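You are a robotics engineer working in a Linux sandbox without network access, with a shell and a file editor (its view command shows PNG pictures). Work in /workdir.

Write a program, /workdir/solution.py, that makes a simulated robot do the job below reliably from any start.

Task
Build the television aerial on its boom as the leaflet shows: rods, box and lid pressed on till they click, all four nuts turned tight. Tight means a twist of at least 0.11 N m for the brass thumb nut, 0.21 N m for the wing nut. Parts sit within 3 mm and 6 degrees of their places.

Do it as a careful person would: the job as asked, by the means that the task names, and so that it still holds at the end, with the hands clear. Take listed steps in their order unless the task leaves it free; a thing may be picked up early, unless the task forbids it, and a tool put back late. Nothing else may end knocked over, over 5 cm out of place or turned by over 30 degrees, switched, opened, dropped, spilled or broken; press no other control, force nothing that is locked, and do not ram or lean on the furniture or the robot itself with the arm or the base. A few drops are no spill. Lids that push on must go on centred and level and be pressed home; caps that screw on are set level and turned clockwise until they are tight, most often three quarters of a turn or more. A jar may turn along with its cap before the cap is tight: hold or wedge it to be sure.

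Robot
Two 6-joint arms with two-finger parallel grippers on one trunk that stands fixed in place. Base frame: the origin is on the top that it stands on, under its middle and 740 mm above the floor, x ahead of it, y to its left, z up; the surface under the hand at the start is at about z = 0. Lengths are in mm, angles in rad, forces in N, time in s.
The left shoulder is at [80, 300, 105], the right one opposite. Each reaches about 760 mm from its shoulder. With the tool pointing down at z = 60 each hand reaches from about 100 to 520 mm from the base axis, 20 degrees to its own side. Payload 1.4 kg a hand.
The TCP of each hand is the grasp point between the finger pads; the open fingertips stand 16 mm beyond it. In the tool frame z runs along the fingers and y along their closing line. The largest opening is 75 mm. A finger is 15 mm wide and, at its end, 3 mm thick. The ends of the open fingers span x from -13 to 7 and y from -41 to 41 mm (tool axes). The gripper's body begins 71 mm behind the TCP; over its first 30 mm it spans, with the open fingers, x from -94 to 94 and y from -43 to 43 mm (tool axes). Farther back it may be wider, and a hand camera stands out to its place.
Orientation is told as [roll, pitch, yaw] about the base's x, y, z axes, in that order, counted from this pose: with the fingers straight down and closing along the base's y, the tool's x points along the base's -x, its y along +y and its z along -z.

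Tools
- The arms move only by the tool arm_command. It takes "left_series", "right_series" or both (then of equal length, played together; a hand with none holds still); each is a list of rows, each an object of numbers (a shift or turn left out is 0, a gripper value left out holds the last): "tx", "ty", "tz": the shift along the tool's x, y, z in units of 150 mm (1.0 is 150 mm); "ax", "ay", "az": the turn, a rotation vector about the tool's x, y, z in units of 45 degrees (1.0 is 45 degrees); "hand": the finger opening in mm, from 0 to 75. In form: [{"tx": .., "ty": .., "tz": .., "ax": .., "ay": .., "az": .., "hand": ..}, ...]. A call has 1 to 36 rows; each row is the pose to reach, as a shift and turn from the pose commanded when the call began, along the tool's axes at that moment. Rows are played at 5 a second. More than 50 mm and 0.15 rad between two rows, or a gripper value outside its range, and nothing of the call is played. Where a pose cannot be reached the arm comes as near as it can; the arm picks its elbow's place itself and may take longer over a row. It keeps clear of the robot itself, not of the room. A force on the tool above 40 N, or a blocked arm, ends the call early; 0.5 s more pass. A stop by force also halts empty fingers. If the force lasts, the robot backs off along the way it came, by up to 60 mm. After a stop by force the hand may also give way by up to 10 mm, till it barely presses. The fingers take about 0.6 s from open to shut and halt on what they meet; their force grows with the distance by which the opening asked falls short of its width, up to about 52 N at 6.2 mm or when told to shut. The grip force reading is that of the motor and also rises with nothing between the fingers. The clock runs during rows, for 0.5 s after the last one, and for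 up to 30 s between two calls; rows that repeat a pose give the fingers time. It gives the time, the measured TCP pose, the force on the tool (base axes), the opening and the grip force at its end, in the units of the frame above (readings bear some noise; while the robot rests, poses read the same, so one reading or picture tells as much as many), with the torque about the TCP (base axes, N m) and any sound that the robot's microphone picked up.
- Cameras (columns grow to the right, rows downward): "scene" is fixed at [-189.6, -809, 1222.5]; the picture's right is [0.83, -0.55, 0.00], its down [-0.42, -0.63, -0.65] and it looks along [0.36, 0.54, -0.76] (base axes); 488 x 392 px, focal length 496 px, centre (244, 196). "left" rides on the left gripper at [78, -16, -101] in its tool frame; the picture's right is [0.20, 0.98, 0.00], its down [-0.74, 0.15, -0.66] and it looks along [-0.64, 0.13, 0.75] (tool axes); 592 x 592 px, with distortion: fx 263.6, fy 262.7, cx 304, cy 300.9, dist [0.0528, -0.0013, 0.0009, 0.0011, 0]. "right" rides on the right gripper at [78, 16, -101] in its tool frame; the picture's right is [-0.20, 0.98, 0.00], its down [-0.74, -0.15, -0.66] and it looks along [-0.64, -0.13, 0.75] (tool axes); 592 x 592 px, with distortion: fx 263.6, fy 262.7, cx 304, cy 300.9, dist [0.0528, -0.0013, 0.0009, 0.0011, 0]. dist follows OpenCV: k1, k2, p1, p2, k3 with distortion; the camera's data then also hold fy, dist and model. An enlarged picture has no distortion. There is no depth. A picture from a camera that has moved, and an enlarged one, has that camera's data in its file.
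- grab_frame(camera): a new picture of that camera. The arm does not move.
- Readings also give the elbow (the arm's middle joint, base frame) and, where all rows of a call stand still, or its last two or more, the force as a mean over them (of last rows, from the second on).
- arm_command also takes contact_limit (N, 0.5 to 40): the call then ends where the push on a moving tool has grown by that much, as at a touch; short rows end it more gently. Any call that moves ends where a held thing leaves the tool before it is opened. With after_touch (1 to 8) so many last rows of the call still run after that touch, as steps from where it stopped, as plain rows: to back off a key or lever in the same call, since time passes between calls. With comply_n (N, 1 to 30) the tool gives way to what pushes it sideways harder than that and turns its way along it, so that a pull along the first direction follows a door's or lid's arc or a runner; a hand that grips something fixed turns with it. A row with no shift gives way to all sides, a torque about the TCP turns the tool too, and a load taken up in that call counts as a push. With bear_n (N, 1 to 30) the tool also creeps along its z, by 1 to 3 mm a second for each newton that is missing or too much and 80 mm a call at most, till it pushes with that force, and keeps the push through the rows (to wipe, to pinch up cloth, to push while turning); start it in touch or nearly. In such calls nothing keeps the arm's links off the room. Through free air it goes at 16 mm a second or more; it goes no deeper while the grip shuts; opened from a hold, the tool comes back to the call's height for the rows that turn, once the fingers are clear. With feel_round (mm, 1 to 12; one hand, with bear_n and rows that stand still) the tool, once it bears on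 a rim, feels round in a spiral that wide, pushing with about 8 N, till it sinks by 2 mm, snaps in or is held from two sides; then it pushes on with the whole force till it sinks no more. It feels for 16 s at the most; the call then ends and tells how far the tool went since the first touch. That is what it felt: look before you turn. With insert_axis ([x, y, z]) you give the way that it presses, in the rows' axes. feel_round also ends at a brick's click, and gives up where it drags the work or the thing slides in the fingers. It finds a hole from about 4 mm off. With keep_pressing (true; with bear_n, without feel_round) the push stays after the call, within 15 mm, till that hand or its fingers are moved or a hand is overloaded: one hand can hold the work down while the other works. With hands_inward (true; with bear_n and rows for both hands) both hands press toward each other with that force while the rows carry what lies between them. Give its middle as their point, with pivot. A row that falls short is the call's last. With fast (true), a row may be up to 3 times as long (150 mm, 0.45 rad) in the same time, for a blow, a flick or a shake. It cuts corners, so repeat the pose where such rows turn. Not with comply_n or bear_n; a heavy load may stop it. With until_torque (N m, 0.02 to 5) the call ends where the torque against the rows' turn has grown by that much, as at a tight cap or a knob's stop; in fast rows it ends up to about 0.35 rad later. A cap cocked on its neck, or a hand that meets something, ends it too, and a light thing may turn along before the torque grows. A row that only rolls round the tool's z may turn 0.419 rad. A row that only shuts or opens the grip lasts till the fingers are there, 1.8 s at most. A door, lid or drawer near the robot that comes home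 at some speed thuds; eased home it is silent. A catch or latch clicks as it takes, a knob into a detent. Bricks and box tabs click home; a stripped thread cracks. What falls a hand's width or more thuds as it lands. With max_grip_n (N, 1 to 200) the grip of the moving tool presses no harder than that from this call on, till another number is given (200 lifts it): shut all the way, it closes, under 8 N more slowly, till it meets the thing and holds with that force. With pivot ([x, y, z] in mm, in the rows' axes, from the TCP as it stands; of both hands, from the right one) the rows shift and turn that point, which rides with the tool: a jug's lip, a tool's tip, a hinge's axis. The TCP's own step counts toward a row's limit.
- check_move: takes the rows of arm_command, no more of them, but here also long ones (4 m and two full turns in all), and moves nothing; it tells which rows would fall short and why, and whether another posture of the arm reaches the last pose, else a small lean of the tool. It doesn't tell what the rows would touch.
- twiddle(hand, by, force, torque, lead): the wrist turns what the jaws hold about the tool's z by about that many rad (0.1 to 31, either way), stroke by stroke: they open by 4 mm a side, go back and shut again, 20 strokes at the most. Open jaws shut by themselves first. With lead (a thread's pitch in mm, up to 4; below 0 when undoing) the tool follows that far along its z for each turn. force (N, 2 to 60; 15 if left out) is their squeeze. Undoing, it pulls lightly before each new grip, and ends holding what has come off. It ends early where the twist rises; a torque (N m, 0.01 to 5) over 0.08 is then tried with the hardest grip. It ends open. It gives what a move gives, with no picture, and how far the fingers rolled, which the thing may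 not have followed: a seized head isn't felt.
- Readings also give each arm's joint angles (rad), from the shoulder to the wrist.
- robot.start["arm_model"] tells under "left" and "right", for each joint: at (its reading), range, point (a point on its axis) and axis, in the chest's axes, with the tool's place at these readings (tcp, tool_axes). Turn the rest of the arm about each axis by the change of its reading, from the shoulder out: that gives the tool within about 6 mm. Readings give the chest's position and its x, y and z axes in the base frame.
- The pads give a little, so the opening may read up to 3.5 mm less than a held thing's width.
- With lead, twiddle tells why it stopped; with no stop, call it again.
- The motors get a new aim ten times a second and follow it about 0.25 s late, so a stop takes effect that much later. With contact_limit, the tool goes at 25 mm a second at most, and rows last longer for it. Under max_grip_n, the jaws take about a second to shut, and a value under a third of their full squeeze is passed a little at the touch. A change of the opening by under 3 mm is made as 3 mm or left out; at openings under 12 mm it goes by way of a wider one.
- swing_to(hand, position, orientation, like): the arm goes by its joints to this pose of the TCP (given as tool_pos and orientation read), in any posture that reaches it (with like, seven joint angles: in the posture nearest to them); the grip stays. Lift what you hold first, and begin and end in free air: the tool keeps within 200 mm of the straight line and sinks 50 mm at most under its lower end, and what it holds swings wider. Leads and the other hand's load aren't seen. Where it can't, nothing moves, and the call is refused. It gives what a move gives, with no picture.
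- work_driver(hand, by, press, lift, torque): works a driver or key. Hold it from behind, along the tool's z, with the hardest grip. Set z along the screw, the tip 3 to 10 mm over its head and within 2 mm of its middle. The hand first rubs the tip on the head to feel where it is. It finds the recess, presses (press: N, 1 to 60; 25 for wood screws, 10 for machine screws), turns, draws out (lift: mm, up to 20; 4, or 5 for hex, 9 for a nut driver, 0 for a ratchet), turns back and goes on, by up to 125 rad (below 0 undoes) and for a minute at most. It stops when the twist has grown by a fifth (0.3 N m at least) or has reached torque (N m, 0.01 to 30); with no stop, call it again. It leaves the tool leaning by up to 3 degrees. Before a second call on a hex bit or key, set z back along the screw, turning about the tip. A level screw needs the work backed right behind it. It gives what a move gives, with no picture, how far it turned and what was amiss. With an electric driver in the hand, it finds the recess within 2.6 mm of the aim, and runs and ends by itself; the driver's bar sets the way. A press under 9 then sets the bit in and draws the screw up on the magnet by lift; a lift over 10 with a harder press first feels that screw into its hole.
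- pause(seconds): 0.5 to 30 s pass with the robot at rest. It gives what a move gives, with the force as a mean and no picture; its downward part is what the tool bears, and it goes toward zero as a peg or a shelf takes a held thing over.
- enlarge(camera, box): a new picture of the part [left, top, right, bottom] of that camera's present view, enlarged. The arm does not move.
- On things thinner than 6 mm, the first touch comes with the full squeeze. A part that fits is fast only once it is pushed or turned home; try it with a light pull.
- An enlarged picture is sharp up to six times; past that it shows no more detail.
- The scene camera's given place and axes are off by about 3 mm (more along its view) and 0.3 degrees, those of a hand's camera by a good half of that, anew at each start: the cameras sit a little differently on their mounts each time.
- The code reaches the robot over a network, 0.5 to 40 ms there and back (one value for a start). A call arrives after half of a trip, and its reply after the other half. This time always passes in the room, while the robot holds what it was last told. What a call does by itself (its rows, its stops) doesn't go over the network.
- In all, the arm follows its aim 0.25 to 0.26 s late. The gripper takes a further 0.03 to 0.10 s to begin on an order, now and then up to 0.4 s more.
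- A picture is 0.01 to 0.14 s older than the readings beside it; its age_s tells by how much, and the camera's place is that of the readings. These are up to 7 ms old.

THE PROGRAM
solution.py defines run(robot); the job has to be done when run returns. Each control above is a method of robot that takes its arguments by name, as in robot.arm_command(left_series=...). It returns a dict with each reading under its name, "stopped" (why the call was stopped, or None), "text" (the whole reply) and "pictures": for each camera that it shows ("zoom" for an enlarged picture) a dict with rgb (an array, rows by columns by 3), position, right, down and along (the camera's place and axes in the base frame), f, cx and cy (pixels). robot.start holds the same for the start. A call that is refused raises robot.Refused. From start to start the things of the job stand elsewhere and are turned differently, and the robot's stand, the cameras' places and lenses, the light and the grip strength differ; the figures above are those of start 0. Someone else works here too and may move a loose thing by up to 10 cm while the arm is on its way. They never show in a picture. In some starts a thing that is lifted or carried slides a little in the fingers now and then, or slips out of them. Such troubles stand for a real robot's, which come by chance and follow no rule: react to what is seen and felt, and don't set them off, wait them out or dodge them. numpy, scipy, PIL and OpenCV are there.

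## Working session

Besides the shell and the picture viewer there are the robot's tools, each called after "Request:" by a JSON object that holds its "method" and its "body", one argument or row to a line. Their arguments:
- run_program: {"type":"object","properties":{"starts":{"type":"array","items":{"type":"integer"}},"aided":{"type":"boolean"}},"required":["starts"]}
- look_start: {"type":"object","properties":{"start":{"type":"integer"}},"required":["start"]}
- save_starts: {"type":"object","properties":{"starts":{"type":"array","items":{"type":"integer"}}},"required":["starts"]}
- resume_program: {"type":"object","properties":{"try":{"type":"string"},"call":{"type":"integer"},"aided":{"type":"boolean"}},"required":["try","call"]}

Start 0 reads:
clock: 0.0
left_tool_pos: [393.0, 294.6, 124.8]
left_orientation: [-0.012, 0.028, 0.002]
left_contact_force: [0.1, -0.3, -0.1]
left_torque: [-0.04, 0.02, 0.01]
left_finger_gap: 75.0
left_gripper_force: 0.0
left_joint angles: [0.009, 0.44, 0.0, 1.293, 1.436, 1.559, 0.01]
left_elbow: [191.9, 298.9, 344.0]
right_tool_pos: [394.7, -294.9, 126.9]
right_orientation: [0.009, 0.031, -0.005]
right_contact_force: [0.1, -0.6, 0.4]
right_torque: [-0.03, 0.03, 0.0]
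right_finger_gap: 75.0
right_gripper_force: 0.1
right_joint angles: [0.009, 0.45, 0.0, 1.269, 1.452, 1.562, 0.014]
right_elbow: [195.2, -299.1, 343.1]
chest position: [0.1, 0.0, 104.9]
chest axes: [[1.0, 0.0, 0.0], [0.0, 1.0, 0.0], [0.0, 0.0, 1.0]]
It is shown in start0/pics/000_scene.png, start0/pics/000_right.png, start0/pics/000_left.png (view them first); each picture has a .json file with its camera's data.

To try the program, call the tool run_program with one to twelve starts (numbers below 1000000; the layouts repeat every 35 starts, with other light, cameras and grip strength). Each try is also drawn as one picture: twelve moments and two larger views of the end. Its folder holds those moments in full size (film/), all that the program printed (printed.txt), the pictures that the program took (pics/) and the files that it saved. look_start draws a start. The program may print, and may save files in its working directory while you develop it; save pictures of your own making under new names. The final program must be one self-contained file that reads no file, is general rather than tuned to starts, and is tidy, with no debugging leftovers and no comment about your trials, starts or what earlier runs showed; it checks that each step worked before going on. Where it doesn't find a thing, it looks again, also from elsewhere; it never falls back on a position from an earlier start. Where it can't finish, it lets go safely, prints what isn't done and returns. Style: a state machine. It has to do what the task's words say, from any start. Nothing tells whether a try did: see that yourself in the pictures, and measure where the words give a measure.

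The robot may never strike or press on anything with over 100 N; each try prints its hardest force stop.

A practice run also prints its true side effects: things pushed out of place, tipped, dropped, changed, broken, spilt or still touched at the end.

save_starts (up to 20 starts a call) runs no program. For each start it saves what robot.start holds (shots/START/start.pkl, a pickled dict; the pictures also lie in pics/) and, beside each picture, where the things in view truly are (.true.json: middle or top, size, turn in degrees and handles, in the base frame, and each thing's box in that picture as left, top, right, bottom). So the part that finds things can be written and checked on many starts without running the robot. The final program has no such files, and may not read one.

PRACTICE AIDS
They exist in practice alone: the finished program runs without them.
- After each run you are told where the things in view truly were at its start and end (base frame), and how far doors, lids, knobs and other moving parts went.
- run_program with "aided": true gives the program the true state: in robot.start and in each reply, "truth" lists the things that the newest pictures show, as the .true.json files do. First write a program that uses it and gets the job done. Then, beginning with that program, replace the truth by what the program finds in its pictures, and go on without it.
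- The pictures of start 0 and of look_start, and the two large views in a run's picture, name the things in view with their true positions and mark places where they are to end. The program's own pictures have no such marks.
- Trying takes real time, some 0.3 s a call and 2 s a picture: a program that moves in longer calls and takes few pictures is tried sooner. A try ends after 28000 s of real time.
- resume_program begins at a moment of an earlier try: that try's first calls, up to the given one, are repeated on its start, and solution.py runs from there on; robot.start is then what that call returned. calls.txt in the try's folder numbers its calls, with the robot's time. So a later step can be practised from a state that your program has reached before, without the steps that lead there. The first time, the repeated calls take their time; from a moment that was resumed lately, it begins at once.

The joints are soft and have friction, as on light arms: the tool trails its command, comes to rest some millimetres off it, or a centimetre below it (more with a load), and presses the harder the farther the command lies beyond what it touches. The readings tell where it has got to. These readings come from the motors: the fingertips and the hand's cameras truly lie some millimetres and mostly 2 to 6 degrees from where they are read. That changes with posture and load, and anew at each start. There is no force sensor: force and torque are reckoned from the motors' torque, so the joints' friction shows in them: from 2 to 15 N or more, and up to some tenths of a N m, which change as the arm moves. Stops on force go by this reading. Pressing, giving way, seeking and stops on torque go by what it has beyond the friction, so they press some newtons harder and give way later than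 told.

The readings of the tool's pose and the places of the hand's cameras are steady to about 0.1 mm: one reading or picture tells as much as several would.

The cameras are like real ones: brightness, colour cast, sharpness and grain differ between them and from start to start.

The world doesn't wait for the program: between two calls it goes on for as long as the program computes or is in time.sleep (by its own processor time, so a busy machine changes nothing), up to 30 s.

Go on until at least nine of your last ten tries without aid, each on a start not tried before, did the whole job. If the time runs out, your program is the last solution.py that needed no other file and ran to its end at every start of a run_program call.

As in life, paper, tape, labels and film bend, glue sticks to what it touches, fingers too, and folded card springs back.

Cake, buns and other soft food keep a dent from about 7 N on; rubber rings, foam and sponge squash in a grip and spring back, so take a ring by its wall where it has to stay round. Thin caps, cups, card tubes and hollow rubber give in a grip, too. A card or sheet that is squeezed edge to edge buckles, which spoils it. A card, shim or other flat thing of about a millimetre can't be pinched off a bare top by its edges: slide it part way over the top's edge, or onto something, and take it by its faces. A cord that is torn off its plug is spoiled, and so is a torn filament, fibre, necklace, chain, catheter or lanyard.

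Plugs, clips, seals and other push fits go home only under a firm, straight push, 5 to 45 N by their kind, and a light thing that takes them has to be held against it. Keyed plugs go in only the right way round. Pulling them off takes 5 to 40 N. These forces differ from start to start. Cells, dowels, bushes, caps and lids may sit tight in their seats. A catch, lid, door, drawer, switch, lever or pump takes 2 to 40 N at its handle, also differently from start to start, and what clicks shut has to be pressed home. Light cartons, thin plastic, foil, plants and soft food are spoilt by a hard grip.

```bash
cd /workdir; ls -laR . | head -50; cat start0/pics/*.json; nproc; free -g; python3 -c "import cv2, numpy, scipy; print(cv2.__version__, numpy.__version__, scipy.__version__)"; python3 --version; pip list 2>/dev/null
```

```text
.:
total 16
drwxr-xr-x  4 agent agent 4096 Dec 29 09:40 .
drwxr-xr-x 22 root  root  4096 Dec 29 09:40 ..
drwxr-xr-x  2 agent agent 4096 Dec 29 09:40 pics
drwxr-xr-x  3 agent agent 4096 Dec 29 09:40 start0

./pics:
total 8
drwxr-xr-x 2 agent agent 4096 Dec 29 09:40 .
drwxr-xr-x 4 agent agent 4096 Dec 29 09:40 ..

./start0:
total 12
drwxr-xr-x 3 agent agent 4096 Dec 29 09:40 .
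drwxr-xr-x 4 agent agent 4096 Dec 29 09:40 ..
drwxr-xr-x 2 agent agent 4096 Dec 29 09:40 pics

./start0/pics:
total 1204
drwxr-xr-x 2 agent agent   4096 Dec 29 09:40 .
drwxr-xr-x 3 agent agent   4096 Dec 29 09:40 ..
-rw-r--r-- 1 agent agent    272 Jan  1  1970 000_left.json
-rw-r--r-- 1 agent agent 499664 Jan  1  1970 000_left.png
-rw-r--r-- 1 agent agent    275 Jan  1  1970 000_right.json
-rw-r--r-- 1 agent agent 386933 Jan  1  1970 000_right.png
-rw-r--r-- 1 agent agent    196 Jan  1  1970 000_scene.json
-rw-r--r-- 1 agent agent 320383 Jan  1  1970 000_scene.png
{"position": [317.6, 281.3, 228.7], "right": [-0.2047, 0.9788, -0.007], "down": [0.7558, 0.1626, 0.6344], "along": [0.622, 0.1246, -0.7731], "f": 263.6, "cx": 304.0, "cy": 300.9, "fy": 262.7, "dist": [0.0528, -0.0013, 0.0009, 0.0011, 0], "model": "radial", "age_s": 0.028}{"position": [320.6, -279.1, 230.7], "right": [0.2079, 0.9782, 0.0029], "down": [0.7573, -0.1628, 0.6324], "along": [0.6191, -0.1292, -0.7746], "f": 263.6, "cx": 304.0, "cy": 300.9, "fy": 262.7, "dist": [0.0528, -0.0013, 0.0009, 0.0011, 0], "model": "radial", "age_s": 0.016}{"position": [-189.6, -809.0, 1222.5], "right": [0.8344, -0.5511, 0.0], "down": [-0.4194, -0.6349, -0.6489], "along": [0.3576, 0.5414, -0.7609], "f": 495.9, "cx": 244.0, "cy": 196.0, "age_s": 0.1}2
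               total        used        free      shared  buff/cache   available
Mem:               3           0           3           0           0           3
Swap:              0           0           0
4.12.0 2.3.5 1.16.1
Python 3.13.15
```

View /workdir/start0/pics/000_scene.png

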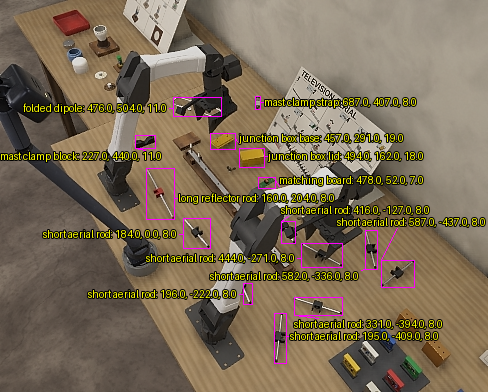

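View /workdir/start0/pics/000_left.png

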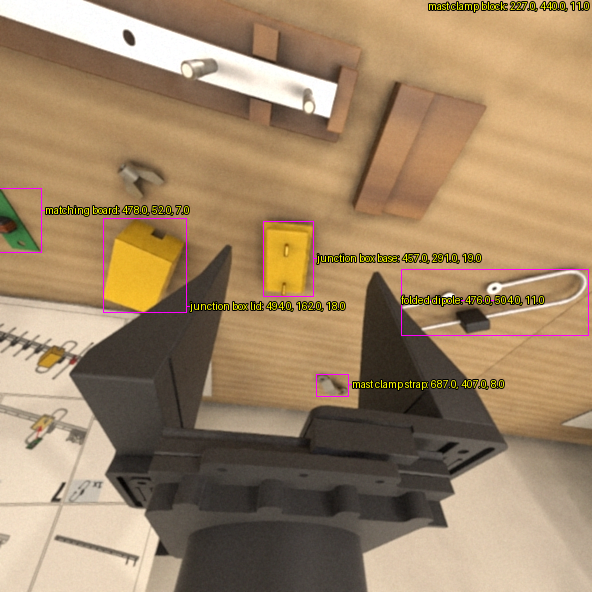

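View /workdir/start0/pics/000_right.png

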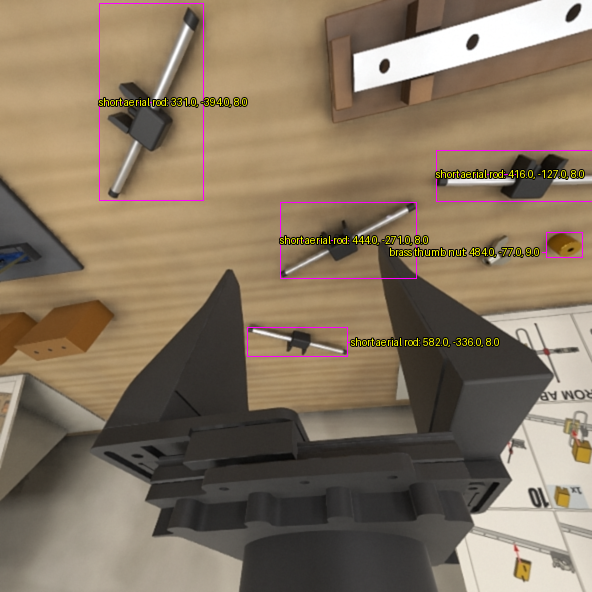

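Request:
{"method": "save_starts", "body": {
  "starts": [0,1,2,3,4,5,6,7,8,9,10,11,12,13,14,15,16,17,18,19]
}}

```text
shots/0: start.pkl, pics/000_scene.true.json, pics/000_right.true.json, pics/000_left.true.json
shots/1: start.pkl, pics/000_scene.true.json, pics/000_right.true.json, pics/000_left.true.json
shots/2: start.pkl, pics/000_scene.true.json, pics/000_right.true.json, pics/000_left.true.json
shots/3: start.pkl, pics/000_scene.true.json, pics/000_right.true.json, pics/000_left.true.json
shots/4: start.pkl, pics/000_scene.true.json, pics/000_right.true.json, pics/000_left.true.json
shots/5: start.pkl, pics/000_scene.true.json, pics/000_right.true.json, pics/000_left.true.json
shots/6: start.pkl, pics/000_scene.true.json, pics/000_right.true.json, pics/000_left.true.json
shots/7: start.pkl, pics/000_scene.true.json, pics/000_right.true.json, pics/000_left.true.json
shots/8: start.pkl, pics/000_scene.true.json, pics/000_right.true.json, pics/000_left.true.json
shots/9: start.pkl, pics/000_scene.true.json, pics/000_right.true.json, pics/000_left.true.json
shots/10: start.pkl, pics/000_scene.true.json, pics/000_right.true.json, pics/000_left.true.json
shots/11: start.pkl, pics/000_scene.true.json, pics/000_right.true.json, pics/000_left.true.json
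shots/12: start.pkl, pics/000_scene.true.json, pics/000_right.true.json, pics/000_left.true.json
shots/13: start.pkl, pics/000_scene.true.json, pics/000_right.true.json, pics/000_left.true.json
shots/14: start.pkl, pics/000_scene.true.json, pics/000_right.true.json, pics/000_left.true.json
shots/15: start.pkl, pics/000_scene.true.json, pics/000_right.true.json, pics/000_left.true.json
shots/16: start.pkl, pics/000_scene.true.json, pics/000_right.true.json, pics/000_left.true.json
shots/17: start.pkl, pics/000_scene.true.json, pics/000_right.true.json, pics/000_left.true.json
shots/18: start.pkl, pics/000_scene.true.json, pics/000_right.true.json, pics/000_left.true.json
shots/19: start.pkl, pics/000_scene.true.json, pics/000_right.true.json, pics/000_left.true.json
```

Request:
{"method": "look_start", "body": {
  "start": 1
}}

```text
clock: 0.0
left_tool_pos: [398.1, 294.7, 115.5]
left_orientation: [-0.011, 0.009, 0.005]
left_contact_force: [-0.1, -0.1, 0.8]
left_torque: [0.01, -0.02, -0.03]
left_finger_gap: 74.9
left_gripper_force: 0.0
left_joint angles: [0.009, 0.438, 0.0, 1.326, 1.384, 1.559, 0.012]
left_elbow: [191.9, 299.1, 344.0]
right_tool_pos: [398.4, -294.9, 120.8]
right_orientation: [0.01, 0.021, -0.003]
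right_contact_force: [0.4, 0.2, 0.5]
right_torque: [0.06, -0.01, 0.01]
right_finger_gap: 74.9
right_gripper_force: 0.1
right_joint angles: [0.009, 0.456, 0.0, 1.286, 1.422, 1.56, 0.012]
right_elbow: [196.0, -299.0, 342.1]
chest position: [-0.1, 0.0, 105.1]
chest axes: [[1.0, 0.0, 0.0], [0.0, 1.0, 0.0], [0.0, 0.0, 1.0]]
pictures: runs/002_start1/pics/000_scene.png, runs/002_start1/pics/000_right.png, runs/002_start1/pics/000_left.png
```

```bash
cd /workdir; ls -R shots/0 runs; for f in shots/0/pics/*.true.json; do echo $f; python3 -c "
import json,sys
d=json.load(open('$f'))
for t in (d if isinstance(d,list) else d.items()): print(t)
"; done; python3 -c "
import pickle
d=pickle.load(open('shots/0/start.pkl','rb'))
for k,v in d.items():
    if k!='pictures': print(k, v)
for k,v in d['pictures'].items(): print(k, {a:(b if a!='rgb' else b.shape) for a,b in v.items()})
"
```

```text
runs:
002_start1

runs/002_start1:
pics

runs/002_start1/pics:
000_left.json
000_left.png
000_right.json
000_right.png
000_scene.json
000_scene.png

shots/0:
pics
start.pkl

shots/0/pics:
000_left.json
000_left.png
000_left.true.json
000_right.json
000_right.png
000_right.true.json
000_scene.json
000_scene.png
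000_scene.true.json
shots/0/pics/000_left.true.json
('time_s', 0.0)
('things', [{'name': 'folded dipole', 'centre': [476.0, 504.0, 11.0], 'size': [49.0, 208.0, 28.0], 'yaw': -149.0, 'tilt': 14, 'foot_top_z': [-9.0, 31.0], 'box': [401, 269, 588, 335]}, {'name': 'matching board', 'centre': [478.0, 52.0, 7.0], 'size': [22.0, 58.0, 13.0], 'yaw': -87.0, 'tilt': 0, 'foot_top_z': [0.0, 13.0], 'box': [-2, 188, 41, 252]}, {'name': 'mast clamp block', 'centre': [227.0, 440.0, 11.0], 'size': [72.0, 20.0, 22.0], 'yaw': 176.0, 'tilt': 0, 'foot_top_z': [0.0, 22.0], 'box': [616, -19, 627, -2]}, {'name': 'mast clamp strap', 'centre': [687.0, 407.0, 8.0], 'size': [72.0, 20.0, 16.0], 'yaw': 54.0, 'tilt': 0, 'foot_top_z': [0.0, 16.0], 'box': [316, 374, 348, 396]}, {'name': 'short aerial rod', 'centre': [195.0, -409.0, 8.0], 'size': [16.0, 128.0, 27.0], 'yaw': 138.0, 'tilt': 90, 'foot_top_z': [0.0, 16.0]}, {'name': 'short aerial rod', 'centre': [196.0, -222.0, 8.0], 'size': [16.0, 128.0, 27.0], 'yaw': -12.0, 'tilt': 90, 'foot_top_z': [0.0, 16.0]}, {'name': 'short aerial rod', 'centre': [444.0, -271.0, 8.0], 'size': [16.0, 128.0, 27.0], 'yaw': 22.0, 'tilt': 90, 'foot_top_z': [0.0, 16.0]}, {'name': 'short aerial rod', 'centre': [582.0, -336.0, 8.0], 'size': [16.0, 128.0, 27.0], 'yaw': 149.0, 'tilt': 90, 'foot_top_z': [0.0, 16.0]}, {'name': 'short aerial rod', 'centre': [331.0, -394.0, 8.0], 'size': [16.0, 128.0, 27.0], 'yaw': 36.0, 'tilt': 90, 'foot_top_z': [0.0, 16.0]}, {'name': 'short aerial rod', 'centre': [587.0, -437.0, 8.0], 'size': [16.0, 128.0, 27.0], 'yaw': -104.0, 'tilt': 90, 'foot_top_z': [0.0, 16.0]}, {'name': 'short aerial rod', 'centre': [184.0, 0.0, 8.0], 'size': [16.0, 128.0, 27.0], 'yaw': -176.0, 'tilt': 90, 'foot_top_z': [0.0, 16.0]}, {'name': 'short aerial rod', 'centre': [416.0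, -127.0, 8.0], 'size': [16.0, 128.0, 27.0], 'yaw': -11.0, 'tilt': 90, 'foot_top_z': [0.0, 16.0]}, {'name': 'long reflector rod', 'centre': [160.0, 204.0, 8.0], 'size': [16.0, 230.0, 27.0], 'yaw': -6.0, 'tilt': 90, 'foot_top_z': [0.0, 16.0]}, {'name': 'junction box base', 'centre': [457.0, 291.0, 19.0], 'size': [43.0, 77.0, 38.0], 'yaw': -83.0, 'tilt': 0, 'foot_top_z': [0.0, 38.0], 'box': [263, 221, 313, 296]}, {'name': 'brass thumb nut', 'centre': [484.0, -77.0, 9.0], 'size': [14.0, 14.0, 17.0], 'yaw': 167.0, 'tilt': 0, 'foot_top_z': [0.0, 17.0]}, {'name': 'junction box lid', 'centre': [494.0, 162.0, 18.0], 'size': [43.0, 77.0, 35.0], 'yaw': 69.0, 'tilt': 0, 'foot_top_z': [0.0, 35.0], 'box': [103, 218, 186, 312]}])
shots/0/pics/000_right.true.json
('time_s', 0.0)
('things', [{'name': 'folded dipole', 'centre': [476.0, 504.0, 11.0], 'size': [49.0, 208.0, 28.0], 'yaw': -149.0, 'tilt': 14, 'foot_top_z': [-9.0, 31.0]}, {'name': 'matching board', 'centre': [478.0, 52.0, 7.0], 'size': [22.0, 58.0, 13.0], 'yaw': -87.0, 'tilt': 0, 'foot_top_z': [0.0, 13.0]}, {'name': 'mast clamp block', 'centre': [227.0, 440.0, 11.0], 'size': [72.0, 20.0, 22.0], 'yaw': 176.0, 'tilt': 0, 'foot_top_z': [0.0, 22.0]}, {'name': 'mast clamp strap', 'centre': [687.0, 407.0, 8.0], 'size': [72.0, 20.0, 16.0], 'yaw': 54.0, 'tilt': 0, 'foot_top_z': [0.0, 16.0]}, {'name': 'short aerial rod', 'centre': [195.0, -409.0, 8.0], 'size': [16.0, 128.0, 27.0], 'yaw': 138.0, 'tilt': 90, 'foot_top_z': [0.0, 16.0]}, {'name': 'short aerial rod', 'centre': [196.0, -222.0, 8.0], 'size': [16.0, 128.0, 27.0], 'yaw': -12.0, 'tilt': 90, 'foot_top_z': [0.0, 16.0]}, {'name': 'short aerial rod', 'centre': [444.0, -271.0, 8.0], 'size': [16.0, 128.0, 27.0], 'yaw': 22.0, 'tilt': 90, 'foot_top_z': [0.0, 16.0], 'box': [280, 202, 416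, 278]}, {'name': 'short aerial rod', 'centre': [582.0, -336.0, 8.0], 'size': [16.0, 128.0, 27.0], 'yaw': 149.0, 'tilt': 90, 'foot_top_z': [0.0, 16.0], 'box': [247, 327, 347, 356]}, {'name': 'short aerial rod', 'centre': [331.0, -394.0, 8.0], 'size': [16.0, 128.0, 27.0], 'yaw': 36.0, 'tilt': 90, 'foot_top_z': [0.0, 16.0], 'box': [99, 3, 203, 200]}, {'name': 'short aerial rod', 'centre': [587.0, -437.0, 8.0], 'size': [16.0, 128.0, 27.0], 'yaw': -104.0, 'tilt': 90, 'foot_top_z': [0.0, 16.0]}, {'name': 'short aerial rod', 'centre': [184.0, 0.0, 8.0], 'size': [16.0, 128.0, 27.0], 'yaw': -176.0, 'tilt': 90, 'foot_top_z': [0.0, 16.0]}, {'name': 'short aerial rod', 'centre': [416.0, -127.0, 8.0], 'size': [16.0, 128.0, 27.0], 'yaw': -11.0, 'tilt': 90, 'foot_top_z': [0.0, 16.0], 'box': [436, 150, 614, 201]}, {'name': 'long reflector rod', 'centre': [160.0, 204.0, 8.0], 'size': [16.0, 230.0, 27.0], 'yaw': -6.0, 'tilt': 90, 'foot_top_z': [0.0, 16.0]}, {'name': 'junction box base', 'centre': [457.0, 291.0, 19.0], 'size': [43.0, 77.0, 38.0], 'yaw': -83.0, 'tilt': 0, 'foot_top_z': [0.0, 38.0]}, {'name': 'brass thumb nut', 'centre': [484.0, -77.0, 9.0], 'size': [14.0, 14.0, 17.0], 'yaw': 167.0, 'tilt': 0, 'foot_top_z': [0.0, 17.0], 'box': [546, 232, 582, 257]}, {'name': 'junction box lid', 'centre': [494.0, 162.0, 18.0], 'size': [43.0, 77.0, 35.0], 'yaw': 69.0, 'tilt': 0, 'foot_top_z': [0.0, 35.0]}])
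shots/0/pics/000_scene.true.json
('time_s', 0.0)
('things', [{'name': 'folded dipole', 'centre': [476.0, 504.0, 11.0], 'size': [49.0, 208.0, 28.0], 'yaw': -149.0, 'tilt': 14, 'foot_top_z': [-9.0, 31.0], 'box': [173, 97, 221, 116]}, {'name': 'matching board', 'centre': [478.0, 52.0, 7.0], 'size': [22.0, 58.0, 13.0], 'yaw': -87.0, 'tilt': 0, 'foot_top_z': [0.0, 13.0], 'box': [258, 177, 275, 188]}, {'name': 'mast clamp block', 'centre': [227.0, 440.0, 11.0], 'size': [72.0, 20.0, 22.0], 'yaw': 176.0, 'tilt': 0, 'foot_top_z': [0.0, 22.0], 'box': [135, 135, 155, 148]}, {'name': 'mast clamp strap', 'centre': [687.0, 407.0, 8.0], 'size': [72.0, 20.0, 16.0], 'yaw': 54.0, 'tilt': 0, 'foot_top_z': [0.0, 16.0], 'box': [255, 96, 260, 109]}, {'name': 'short aerial rod', 'centre': [195.0, -409.0, 8.0], 'size': [16.0, 128.0, 27.0], 'yaw': 138.0, 'tilt': 90, 'foot_top_z': [0.0, 16.0], 'box': [274, 313, 286, 363]}, {'name': 'short aerial rod', 'centre': [196.0, -222.0, 8.0], 'size': [16.0, 128.0, 27.0], 'yaw': -12.0, 'tilt': 90, 'foot_top_z': [0.0, 16.0], 'box': [243, 283, 252, 304]}, {'name': 'short aerial rod', 'centre': [444.0, -271.0, 8.0], 'size': [16.0, 128.0, 27.0], 'yaw': 22.0, 'tilt': 90, 'foot_top_z': [0.0, 16.0], 'box': [301, 243, 342, 267]}, {'name': 'short aerial rod', 'centre': [582.0, -336.0, 8.0], 'size': [16.0, 128.0, 27.0], 'yaw': 149.0, 'tilt': 90, 'foot_top_z': [0.0, 16.0], 'box': [365, 230, 377, 269]}, {'name': 'short aerial rod', 'centre': [331.0, -394.0, 8.0], 'size': [16.0, 128.0, 27.0], 'yaw': 36.0, 'tilt': 90, 'foot_top_z': [0.0, 16.0], 'box': [294, 297, 342, 315]}, {'name': 'short aerial rod', 'centre': [587.0, -437.0, 8.0], 'size': [16.0, 128.0, 27.0], 'yaw': -104.0, 'tilt': 90, 'foot_top_z': [0.0, 16.0], 'box': [381, 260, 414, 287]}, {'name': 'short aerial rod',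 'centre': [184.0, 0.0, 8.0], 'size': [16.0, 128.0, 27.0], 'yaw': -176.0, 'tilt': 90, 'foot_top_z': [0.0, 16.0], 'box': [183, 218, 210, 248]}, {'name': 'short aerial rod', 'centre': [416.0, -127.0, 8.0], 'size': [16.0, 128.0, 27.0], 'yaw': -11.0, 'tilt': 90, 'foot_top_z': [0.0, 16.0], 'box': [281, 221, 295, 243]}, {'name': 'long reflector rod', 'centre': [160.0, 204.0, 8.0], 'size': [16.0, 230.0, 27.0], 'yaw': -6.0, 'tilt': 90, 'foot_top_z': [0.0, 16.0], 'box': [146, 168, 174, 219]}, {'name': 'junction box base', 'centre': [457.0, 291.0, 19.0], 'size': [43.0, 77.0, 38.0], 'yaw': -83.0, 'tilt': 0, 'foot_top_z': [0.0, 38.0], 'box': [210, 133, 235, 149]}, {'name': 'brass thumb nut', 'centre': [484.0, -77.0, 9.0], 'size': [14.0, 14.0, 17.0], 'yaw': 167.0, 'tilt': 0, 'foot_top_z': [0.0, 17.0]}, {'name': 'junction box lid', 'centre': [494.0, 162.0, 18.0], 'size': [43.0, 77.0, 35.0], 'yaw': 69.0, 'tilt': 0, 'foot_top_z': [0.0, 35.0], 'box': [239, 148, 264, 167]}])
stopped None
text clock: 0.0
left_tool_pos: [393.0, 294.6, 124.8]
left_orientation: [-0.012, 0.028, 0.002]
left_contact_force: [0.1, -0.3, -0.1]
left_torque: [-0.04, 0.02, 0.01]
left_finger_gap: 75.0
left_gripper_force: 0.0
left_joint angles: [0.009, 0.44, 0.0, 1.293, 1.436, 1.559, 0.01]
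left_elbow: [191.9, 298.9, 344.0]
right_tool_pos: [394.7, -294.9, 126.9]
right_orientation: [0.009, 0.031, -0.005]
right_contact_force: [0.1, -0.6, 0.4]
right_torque: [-0.03, 0.03, 0.0]
right_finger_gap: 75.0
right_gripper_force: 0.1
right_joint angles: [0.009, 0.45, 0.0, 1.269, 1.452, 1.562, 0.014]
right_elbow: [195.2, -299.1, 343.1]
chest position: [0.1, 0.0, 104.9]
chest axes: [[1.0, 0.0, 0.0], [0.0, 1.0, 0.0], [0.0, 0.0, 1.0]]
clock 0.0
left_tool_pos [393.0, 294.6, 124.8]
left_orientation [-0.012, 0.028, 0.002]
left_contact_force [0.1, -0.3, -0.1]
left_torque [-0.04, 0.02, 0.01]
left_finger_gap 75.0
left_gripper_force 0.0
left_joint angles [0.009, 0.44, 0.0, 1.293, 1.436, 1.559, 0.01]
left_elbow [191.9, 298.9, 344.0]
right_tool_pos [394.7, -294.9, 126.9]
right_orientation [0.009, 0.031, -0.005]
right_contact_force [0.1, -0.6, 0.4]
right_torque [-0.03, 0.03, 0.0]
right_finger_gap 75.0
right_gripper_force 0.1
right_joint angles [0.009, 0.45, 0.0, 1.269, 1.452, 1.562, 0.014]
right_elbow [195.2, -299.1, 343.1]
chest position [0.1, 0.0, 104.9]
chest axes [[1.0, 0.0, 0.0], [0.0, 1.0, 0.0], [0.0, 0.0, 1.0]]
arm_model {'left': {'at': [0.00908, 0.43947, 0.0, 1.29346, 1.43676, 1.55788, 0.01047], 'range': [[-2.58309, 3.01942], [-1.53589, 2.05949], [0.0, 0.0], [0.03491, 3.05433], [-1.53589, 1.53589], [0.03491, 3.10669], [-2.05949, 2.05949]], 'point': [[60.0, 300.0, -40.9], [80.0, 299.8, 0.0], [80.0, 299.8, 0.0], [192.3, 298.8, 238.9], [443.8, 296.5, 258.6], [481.2, 296.2, 183.5], [440.7, 296.1, 149.4]], 'axis': [[0.0, 0.0, -1.0], [0.0091, 1.0, 0.0], [0.0, 0.0, 0.0], [0.0091, 1.0, 0.0], [0.0091, 1.0, 0.0], [0.9996, -0.0091, -0.0281], [0.0282, 0.0126, 0.9995]], 'slides': [False, False, False, False, False, False, False], 'tcp': [393.0, 294.4, 19.7], 'tool_axes': [[-0.9996, -0.0013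, 0.0282], [-0.0017, 0.9999, -0.0126], [-0.0282, -0.0126, -0.9995]]}, 'right': {'at': [0.00838, 0.45099, 0.0, 1.26903, 1.45281, 1.5612, 0.01326], 'range': [[-2.58309, 3.01942], [-1.53589, 2.05949], [0.0, 0.0], [0.03491, 3.05433], [-1.53589, 1.53589], [0.03491, 3.10669], [-2.05949, 2.05949]], 'point': [[60.0, -300.0, -40.9], [80.0, -299.8, 0.0], [80.0, -299.8, 0.0], [195.1, -298.8, 237.6], [446.2, -296.7, 260.6], [483.4, -296.4, 185.4], [442.8, -296.4, 151.3]], 'axis': [[0.0, 0.0, 1.0], [-0.0085, 1.0, 0.0], [0.0, 0.0, 0.0], [-0.0085, 1.0, 0.0], [-0.0085, 1.0, 0.0], [-0.9995, -0.0084, 0.0313], [-0.0313, 0.0093, -0.9995]], 'slides': [False, False, False, False, False, False, False], 'tcp': [394.7, -295.0, 21.8], 'tool_axes': [[-0.9995, 0.0049, 0.0314], [0.0052, 0.9999, 0.0091], [-0.0313, 0.0093, -0.9995]]}}
scene {'position': array([-189.6, -809. , 1222.5]), 'right': array([ 0.8344, -0.5511,  0.    ]), 'down': array([-0.4194, -0.6349, -0.6489]), 'along': array([ 0.3576,  0.5414, -0.7609]), 'f': 495.9, 'cx': 244.0, 'cy': 196.0, 'age_s': 0.1, 'rgb': (392, 488, 3)}
right {'position': array([ 320.6, -279.1,  230.7]), 'right': array([0.2079, 0.9782, 0.0029]), 'down': array([ 0.7573, -0.1628,  0.6324]), 'along': array([ 0.6191, -0.1292, -0.7746]), 'f': 263.6, 'cx': 304.0, 'cy': 300.9, 'fy': 262.7, 'dist': array([ 0.0528, -0.0013,  0.0009,  0.0011,  0.    ]), 'model': 'radial', 'age_s': 0.016, 'rgb': (592, 592, 3)}
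left {'position': array([317.6, 281.3, 228.7]), 'right': array([-0.2047,  0.9788, -0.007 ]), 'down': array([0.7558, 0.1626, 0.6344]), 'along': array([ 0.622 ,  0.1246, -0.7731]), 'f': 263.6, 'cx': 304.0, 'cy': 300.9, 'fy': 262.7, 'dist': array([ 0.0528, -0.0013,  0.0009,  0.0011,  0.    ]), 'model': 'radial', 'age_s': 0.028, 'rgb': (592, 592, 3)}
```

View /workdir/runs/002_start1/pics/000_scene.png

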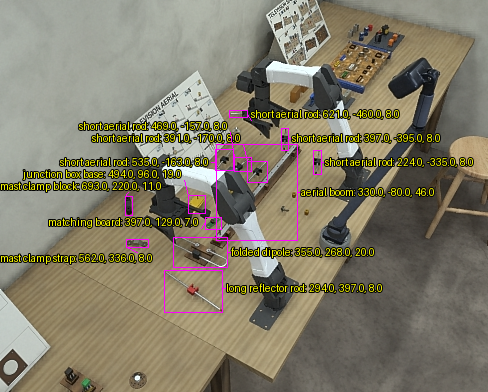

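```bash
cd /workdir; cat > summary.py <<'EOF'
import json,sys,glob,pickle
import numpy as np
for s in map(int,sys.argv[1:]):
    d=json.load(open(f'shots/{s}/pics/000_scene.true.json'))
    st=pickle.load(open(f'shots/{s}/start.pkl','rb'))
    print('== start',s, st['pictures']['scene']['position'], st['pictures']['scene']['f'], st['pictures']['left']['f'], st['chest position'], st['left_tool_pos'], st['right_tool_pos'])
    for t in d['things']:
        print('  ',t['name'],t.get('centre'),t['size'],t['yaw'],t['tilt'],t['foot_top_z'], {k:v for k,v in t.items() if k not in ('name','centre','size','yaw','tilt','foot_top_z','box')} or '')
EOF
python3 summary.py 1 2 3 4 5
```

```text
== start 1 [-343.5 1134.7 1372.2] 538.5 263.6 [-0.1, 0.0, 105.1] [398.1, 294.7, 115.5] [398.4, -294.9, 120.8]
   folded dipole [355.0, 268.0, 20.0] [49.0, 208.0, 28.0] -90.0 0 [6.0, 34.0] 
   matching board [397.0, 129.0, 7.0] [22.0, 58.0, 13.0] 171.0 0 [0.0, 13.0] 
   mast clamp block [693.0, 220.0, 11.0] [72.0, 20.0, 22.0] 133.0 0 [0.0, 22.0] 
   mast clamp strap [562.0, 336.0, 8.0] [72.0, 20.0, 16.0] -155.0 0 [0.0, 16.0] 
   short aerial rod [224.0, -335.0, 8.0] [16.0, 128.0, 27.0] -160.0 90 [0.0, 16.0] 
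   short aerial rod [391.0, -170.0, 8.0] [16.0, 128.0, 27.0] -2.0 90 [0.0, 16.0] 
   short aerial rod [621.0, -460.0, 8.0] [16.0, 128.0, 27.0] -56.0 90 [0.0, 16.0] 
   short aerial rod [397.0, -395.0, 8.0] [16.0, 128.0, 27.0] -155.0 90 [0.0, 16.0] 
   short aerial rod [492.0, -436.0, 8.0] [16.0, 128.0, 27.0] 1.0 90 [0.0, 16.0] 
   short aerial rod [469.0, -157.0, 8.0] [16.0, 128.0, 27.0] 171.0 90 [0.0, 16.0] 
   short aerial rod [535.0, -163.0, 8.0] [16.0, 128.0, 27.0] 4.0 90 [0.0, 16.0] 
   long reflector rod [294.0, 397.0, 8.0] [16.0, 230.0, 27.0] 83.0 90 [0.0, 16.0] 
   junction box base [494.0, 96.0, 19.0] [43.0, 77.0, 38.0] 4.0 0 [0.0, 38.0] 
   junction box lid [435.0, -41.0, 18.0] [43.0, 77.0, 35.0] -68.0 0 [0.0, 35.0] 
   wing nut [595.0, -346.0, 5.0] [30.0, 12.0, 22.0] -151.0 108 [-4.0, 14.0] 
   aerial boom [330.0, -80.0, 46.0] [555.0, 15.0, 59.0] -90.0 0 [16.0, 75.0] 
== start 2 [ -398.7 -1049.3  1362.3] 538.5 263.6 [-0.1, -0.0, 105.0] [220.9, 618.2, 112.0] [398.7, -295.7, 120.8]
   folded dipole [275.0, 389.0, 15.0] [49.0, 208.0, 28.0] -88.0 8 [-11.0, 40.0] 
   matching board [634.0, 408.0, 7.0] [22.0, 58.0, 13.0] 172.0 0 [0.0, 13.0] 
   mast clamp block [466.0, 570.0, 11.0] [72.0, 20.0, 22.0] -88.0 0 [0.0, 22.0] 
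   mast clamp strap [389.0, 568.0, 8.0] [72.0, 20.0, 16.0] 78.0 0 [0.0, 16.0] 
   short aerial rod [220.0, -365.0, 8.0] [16.0, 128.0, 27.0] -98.0 90 [0.0, 16.0] 
   short aerial rod [161.0, -62.0, 8.0] [16.0, 128.0, 27.0] 12.0 90 [0.0, 16.0] 
   short aerial rod [362.0, -275.0, 8.0] [16.0, 128.0, 27.0] -86.0 90 [0.0, 16.0] 
   short aerial rod [424.0, -383.0, 8.0] [16.0, 128.0, 27.0] -19.0 90 [0.0, 16.0] 
   short aerial rod [462.0, -49.0, 8.0] [16.0, 128.0, 27.0] 51.0 90 [0.0, 16.0] 
   short aerial rod [696.0, -170.0, 8.0] [16.0, 128.0, 27.0] -86.0 90 [0.0, 16.0] 
   short aerial rod [242.0, 59.0, 8.0] [16.0, 128.0, 27.0] 156.0 90 [0.0, 16.0] 
   short aerial rod [449.0, -198.0, 8.0] [16.0, 128.0, 27.0] -69.0 90 [0.0, 16.0] 
   long reflector rod [321.0, 477.0, 14.0] [16.0, 230.0, 27.0] -78.0 0 [0.0, 27.0] 
   junction box base [547.0, 526.0, 19.0] [43.0, 77.0, 38.0] 18.0 0 [0.0, 38.0] 
   junction box lid [529.0, 386.0, 18.0] [43.0, 77.0, 35.0] -150.0 0 [0.0, 35.0] 
   blue plug-in module [407.0, -522.0, 32.0] [46.0, 12.0, 49.0] -90.0 0 [7.0, 56.0] 
== start 3 [-180. -455. 1287.] 515.8 263.6 [-0.1, -0.1, 105.0] [188.7, 629.7, 118.2] [398.0, -295.0, 121.5]
   folded dipole [485.0, 736.0, 11.0] [49.0, 208.0, 28.0] -108.0 14 [-9.0, 31.0] 
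   matching board [464.0, 370.0, 7.0] [22.0, 58.0, 13.0] -105.0 0 [0.0, 13.0] 
   mast clamp block [630.0, 640.0, 11.0] [72.0, 20.0, 22.0] -5.0 0 [0.0, 22.0] 
   mast clamp strap [246.0, 491.0, 8.0] [72.0, 20.0, 16.0] 68.0 0 [0.0, 16.0] 
   short aerial rod [421.0, 155.0, 8.0] [16.0, 128.0, 27.0] 6.0 90 [0.0, 16.0] 
   short aerial rod [109.0, -40.0, 8.0] [16.0, 128.0, 27.0] -28.0 90 [0.0, 16.0] 
   short aerial rod [154.0, 89.0, 8.0] [16.0, 128.0, 27.0] 115.0 90 [0.0, 16.0] 
   short aerial rod [377.0, -94.0, 8.0] [16.0, 128.0, 27.0] 70.0 90 [0.0, 16.0] 
   short aerial rod [580.0, -109.0, 8.0] [16.0, 128.0, 27.0] -38.0 90 [0.0, 16.0] 
   short aerial rod [369.0, -6.0, 8.0] [16.0, 128.0, 27.0] -80.0 90 [0.0, 16.0] 
   short aerial rod [242.0, 231.0, 8.0] [16.0, 128.0, 27.0] -177.0 90 [0.0, 16.0] 
   short aerial rod [511.0, 32.0, 14.0] [16.0, 128.0, 27.0] -31.0 0 [0.0, 27.0] 
   long reflector rod [168.0, 669.0, 8.0] [16.0, 230.0, 27.0] -25.0 90 [0.0, 16.0] 
   junction box base [421.0, 549.0, 19.0] [43.0, 77.0, 38.0] 23.0 0 [0.0, 38.0] 
   brass thumb nut [200.0, 293.0, 9.0] [14.0, 14.0, 17.0] -43.0 0 [0.0, 17.0] 
   junction box lid [200.0, 374.0, 18.0] [43.0, 77.0, 35.0] 91.0 0 [0.0, 35.0] 
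== start 4 [-161.5  653.4 1329.9] 525.2 263.6 [-0.1, -0.1, 105.0] [396.8, 294.4, 109.5] [399.6, -294.8, 126.0]
   folded dipole [193.0, 98.0, 11.0] [49.0, 208.0, 28.0] -46.0 14 [-9.0, 31.0] 
   matching board [426.0, -19.0, 7.0] [22.0, 58.0, 13.0] 29.0 0 [0.0, 13.0] 
   mast clamp block [610.0, 104.0, 11.0] [72.0, 20.0, 22.0] 12.0 0 [0.0, 22.0] 
   mast clamp strap [466.0, 93.0, 8.0] [72.0, 20.0, 16.0] -93.0 0 [0.0, 16.0] 
   short aerial rod [559.0, -620.0, 8.0] [16.0, 128.0, 27.0] -145.0 90 [0.0, 16.0] 
   short aerial rod [163.0, -318.0, 8.0] [16.0, 128.0, 27.0] -155.0 90 [0.0, 16.0] 
   short aerial rod [72.0, -630.0, 8.0] [16.0, 128.0, 27.0] -40.0 90 [0.0, 16.0] 
   short aerial rod [489.0, -317.0, 8.0] [16.0, 128.0, 27.0] -11.0 90 [0.0, 16.0] 
   short aerial rod [406.0, -557.0, 8.0] [16.0, 128.0, 27.0] 165.0 90 [0.0, 16.0] 
   short aerial rod [220.0, -191.0, 8.0] [16.0, 128.0, 27.0] 55.0 90 [0.0, 16.0] 
   short aerial rod [387.0, -328.0, 8.0] [16.0, 128.0, 27.0] -174.0 90 [0.0, 16.0] 
   long reflector rod [612.0, 308.0, 8.0] [16.0, 230.0, 27.0] -172.0 90 [0.0, 16.0] 
   junction box base [290.0, 283.0, 19.0] [43.0, 77.0, 38.0] 4.0 0 [0.0, 38.0] 
   brass thumb nut [460.0, -218.0, 9.0] [14.0, 14.0, 17.0] 5.0 0 [0.0, 17.0] 
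   brass thumb nut [196.0, -70.0, 9.0] [14.0, 14.0, 17.0] 14.0 0 [0.0, 17.0] 
   junction box lid [481.0, -138.0, 18.0] [43.0, 77.0, 35.0] 95.0 0 [0.0, 35.0] 
== start 5 [ -413.3 -1298.2  1404. ] 538.5 263.6 [-0.0, -0.0, 105.0] [398.5, 294.9, 115.7] [181.0, -532.4, 119.6]
   folded dipole [570.0, 162.0, 11.0] [49.0, 208.0, 28.0] -88.0 14 [-9.0, 31.0] 
   mast clamp strap [523.0, 264.0, 8.0] [72.0, 20.0, 16.0] 8.0 0 [0.0, 16.0] 
   short aerial rod [168.0, -615.0, 8.0] [16.0, 128.0, 27.0] -121.0 90 [0.0, 16.0] 
   short aerial rod [179.0, -451.0, 8.0] [16.0, 128.0, 27.0] 166.0 90 [0.0, 16.0] 
   short aerial rod [544.0, -620.0, 8.0] [16.0, 128.0, 27.0] 162.0 90 [0.0, 16.0] 
   short aerial rod [410.0, -309.0, 8.0] [16.0, 128.0, 27.0] 164.0 90 [0.0, 16.0] 
   short aerial rod [394.0, -538.0, 8.0] [16.0, 128.0, 27.0] 160.0 90 [0.0, 16.0] 
   short aerial rod [619.0, -514.0, 8.0] [16.0, 128.0, 27.0] -90.0 90 [0.0, 16.0] 
   short aerial rod [184.0, -263.0, 8.0] [16.0, 128.0, 27.0] -137.0 90 [0.0, 16.0] 
   long reflector rod [276.0, 229.0, 8.0] [16.0, 230.0, 27.0] 76.0 90 [0.0, 16.0] 
   junction box base [510.0, 25.0, 19.0] [43.0, 77.0, 38.0] -84.0 0 [0.0, 38.0] 
   junction box lid [505.0, -75.0, 18.0] [43.0, 77.0, 35.0] -23.0 0 [0.0, 35.0] 
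   wing nut [249.0, -408.0, 5.0] [30.0, 12.0, 22.0] -30.0 108 [-4.0, 14.0] 
   yellow plug-in module [287.0, -772.0, 32.0] [46.0, 12.0, 49.0] -90.0 0 [7.0, 56.0] 
   white plug-in module [347.0, -772.0, 32.0] [46.0, 12.0, 49.0] -90.0 0 [7.0, 56.0] 
   blue plug-in module [407.0, -772.0, 32.0] [46.0, 12.0, 49.0] -90.0 0 [7.0, 56.0] 
```

```bash
cd /workdir; cat > solution.py <<'EOF'
import numpy as np
from scipy.spatial.transform import Rotation as Rot
from PIL import Image
R0=np.diag([-1.,1.,-1.])
def ori2R(o): return Rot.from_euler('xyz',o).as_matrix()@R0
def R2ori(R): return Rot.from_matrix(R@R0.T).as_euler('xyz')
def save(r,name,cam):
    Image.fromarray(np.asarray(r['pictures'][cam]['rgb']).astype(np.uint8)).save(name)
def run(robot):
    r=robot.enlarge(camera='scene',box=[260,60,400,200]); print(r.keys(), r['text'])
    r=robot.swing_to(hand='left',position=[380,150,260],orientation=[0,-0.45,-0.3]); print(r['text'])
    r=robot.grab_frame(camera='left');print(r['text'])
    for b in ([100,50,500,450],[150,100,350,300],[300,100,500,300],[150,250,350,450]):
        r=robot.enlarge(camera='left',box=b)
    print({k:v for k,v in r['pictures']['zoom'].items() if k!='rgb'}, r['pictures']['zoom']['rgb'].shape)
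    print(dir(robot))
EOF
```

```text
(no output)
```

Request:
{"method": "run_program", "body": {
  "starts": [0],
  "aided": true
}}

```text
start 0: the program ran to its end; ended at 1 s after 7 calls; force stops 0; side effects: none; picture: runs/003_start0/film.png
truly, at the start (base frame, mm): folded dipole middle [476.0, 504.0, 11.0], turned -149.0 degrees; matching board middle [478.0, 52.0, 7.0], turned -87.0 degrees; mast clamp block middle [227.0, 440.0, 11.0], turned 176.0 degrees; mast clamp strap middle [687.0, 407.0, 8.0], turned 54.0 degrees; short aerial rod middle [195.0, -409.0, 8.0], turned 138.0 degrees; short aerial rod middle [196.0, -222.0, 8.0], turned -12.0 degrees; short aerial rod middle [444.0, -271.0, 8.0], turned 22.0 degrees; short aerial rod middle [582.0, -336.0, 8.0], turned 149.0 degrees; short aerial rod middle [331.0, -394.0, 8.0], turned 36.0 degrees; short aerial rod middle [587.0, -437.0, 8.0], turned -104.0 degrees; short aerial rod middle [184.0, 0.0, 8.0], turned -176.0 degrees; short aerial rod middle [416.0, -127.0, 8.0], turned -11.0 degrees; long reflector rod middle [160.0, 204.0, 8.0], turned -6.0 degrees; junction box base middle [457.0, 291.0, 19.0], turned -83.0 degrees; brass thumb nut middle [484.0, -77.0, 9.0], turned 167.0 degrees; junction box lid middle [494.0, 162.0, 18.0], turned 69.0 degrees
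truly, at the end (base frame, mm): folded dipole middle [476.0, 504.0, 11.0], turned -149.0 degrees; matching board middle [478.0, 52.0, 7.0], turned -87.0 degrees; mast clamp block middle [227.0, 440.0, 11.0], turned 176.0 degrees; mast clamp strap middle [687.0, 407.0, 8.0], turned 54.0 degrees; short aerial rod middle [195.0, -409.0, 8.0], turned 138.0 degrees; short aerial rod middle [196.0, -222.0, 8.0], turned -12.0 degrees; short aerial rod middle [444.0, -271.0, 8.0], turned 22.0 degrees; short aerial rod middle [582.0, -336.0, 8.0], turned 149.0 degrees; short aerial rod middle [331.0, -394.0, 8.0], turned 36.0 degrees; short aerial rod middle [587.0, -437.0, 8.0], turned -104.0 degrees; short aerial rod middle [184.0, 0.0, 8.0], turned -176.0 degrees; short aerial rod middle [416.0, -127.0, 8.0], turned -11.0 degrees; long reflector rod middle [160.0, 204.0, 8.0], turned -6.0 degrees; junction box base middle [457.0, 291.0, 19.0], turned -83.0 degrees; brass thumb nut middle [484.0, -77.0, 9.0], turned 167.0 degrees; junction box lid middle [494.0, 162.0, 18.0], turned 69.0 degrees
dict_keys(['stopped', 'text', '2.80 times; it has an f, cx and cy of its own', 'truth', 'pictures']) 2.80 times; it has an f, cx and cy of its own
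clock: 1.1
left_tool_pos: [382.5, 148.3, 259.6]
left_orientation: [-0.012, -0.455, -0.304]
left_contact_force: [1.3, -1.3, 1.5]
left_torque: [0.0, 0.01, -0.08]
left_finger_gap: 75.0
left_gripper_force: 0.0
left_joint angles: [0.449, 0.211, 0.0, 1.051, 1.426, 1.621, 0.129]
left_elbow: [127.8, 266.9, 363.1]
right_tool_pos: [394.7, -294.9, 126.9]
right_orientation: [0.009, 0.031, -0.005]
right_contact_force: [1.9, 0.3, 1.2]
right_torque: [-0.02, 0.02, 0.01]
right_finger_gap: 75.0
right_gripper_force: 0.1
right_joint angles: [0.009, 0.45, 0.0, 1.269, 1.452, 1.56, 0.014]
right_elbow: [195.2, -299.1, 343.1]
chest position: [0.1, 0.0, 104.9]
chest axes: [[1.0, 0.0, 0.0], [0.0, 1.0, 0.0], [0.0, 0.0, 1.0]]
taken
{'position': array([268. , 169.8, 317.2]), 'right': array([ 0.1261,  0.987 , -0.0999]), 'down': array([0.4054, 0.0407, 0.9132]), 'along': array([ 0.9054, -0.1556, -0.395 ]), 'f': 789.4, 'cx': 454.1, 'cy': 152.3, 'age_s': 0.041} (592, 592, 3)
['Refused', '__class__', '__delattr__', '__dict__', '__dir__', '__doc__', '__eq__', '__firstlineno__', '__format__', '__ge__', '__getattr__', '__getattribute__', '__getstate__', '__gt__', '__hash__', '__init__', '__init_subclass__', '__le__', '__lt__', '__module__', '__ne__', '__new__', '__reduce__', '__reduce_ex__', '__repr__', '__setattr__', '__sizeof__', '__static_attributes__', '__str__', '__subclasshook__', '__weakref__', '_answer', '_n', 'start']
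```

```bash
cd /workdir; ls -R runs/003_start0; cat runs/003_start0/calls.txt
```

```text
runs/003_start0:
calls.txt
film
film.png
pics
printed.txt
solution.py

runs/003_start0/film:
00_0s.png
01_0s.png
02_0s.png
03_0s.png
04_0s.png
05_0s.png
06_1s.png
07_1s.png
08_1s.png
09_1s.png
10_1s.png
11_1s.png

runs/003_start0/pics:
000_left.json
000_left.png
000_right.json
000_right.png
000_scene.json
000_scene.png
001_zoom.json
001_zoom.png
003_left.json
003_left.png
004_zoom.json
004_zoom.png
005_zoom.json
005_zoom.png
006_zoom.json
006_zoom.png
007_zoom.json
007_zoom.png
1 0.0 s enlarge
2 1.1 s swing_to
3 1.1 s grab_frame
4 1.1 s enlarge
5 1.1 s enlarge
6 1.1 s enlarge
7 1.1 s enlarge
```

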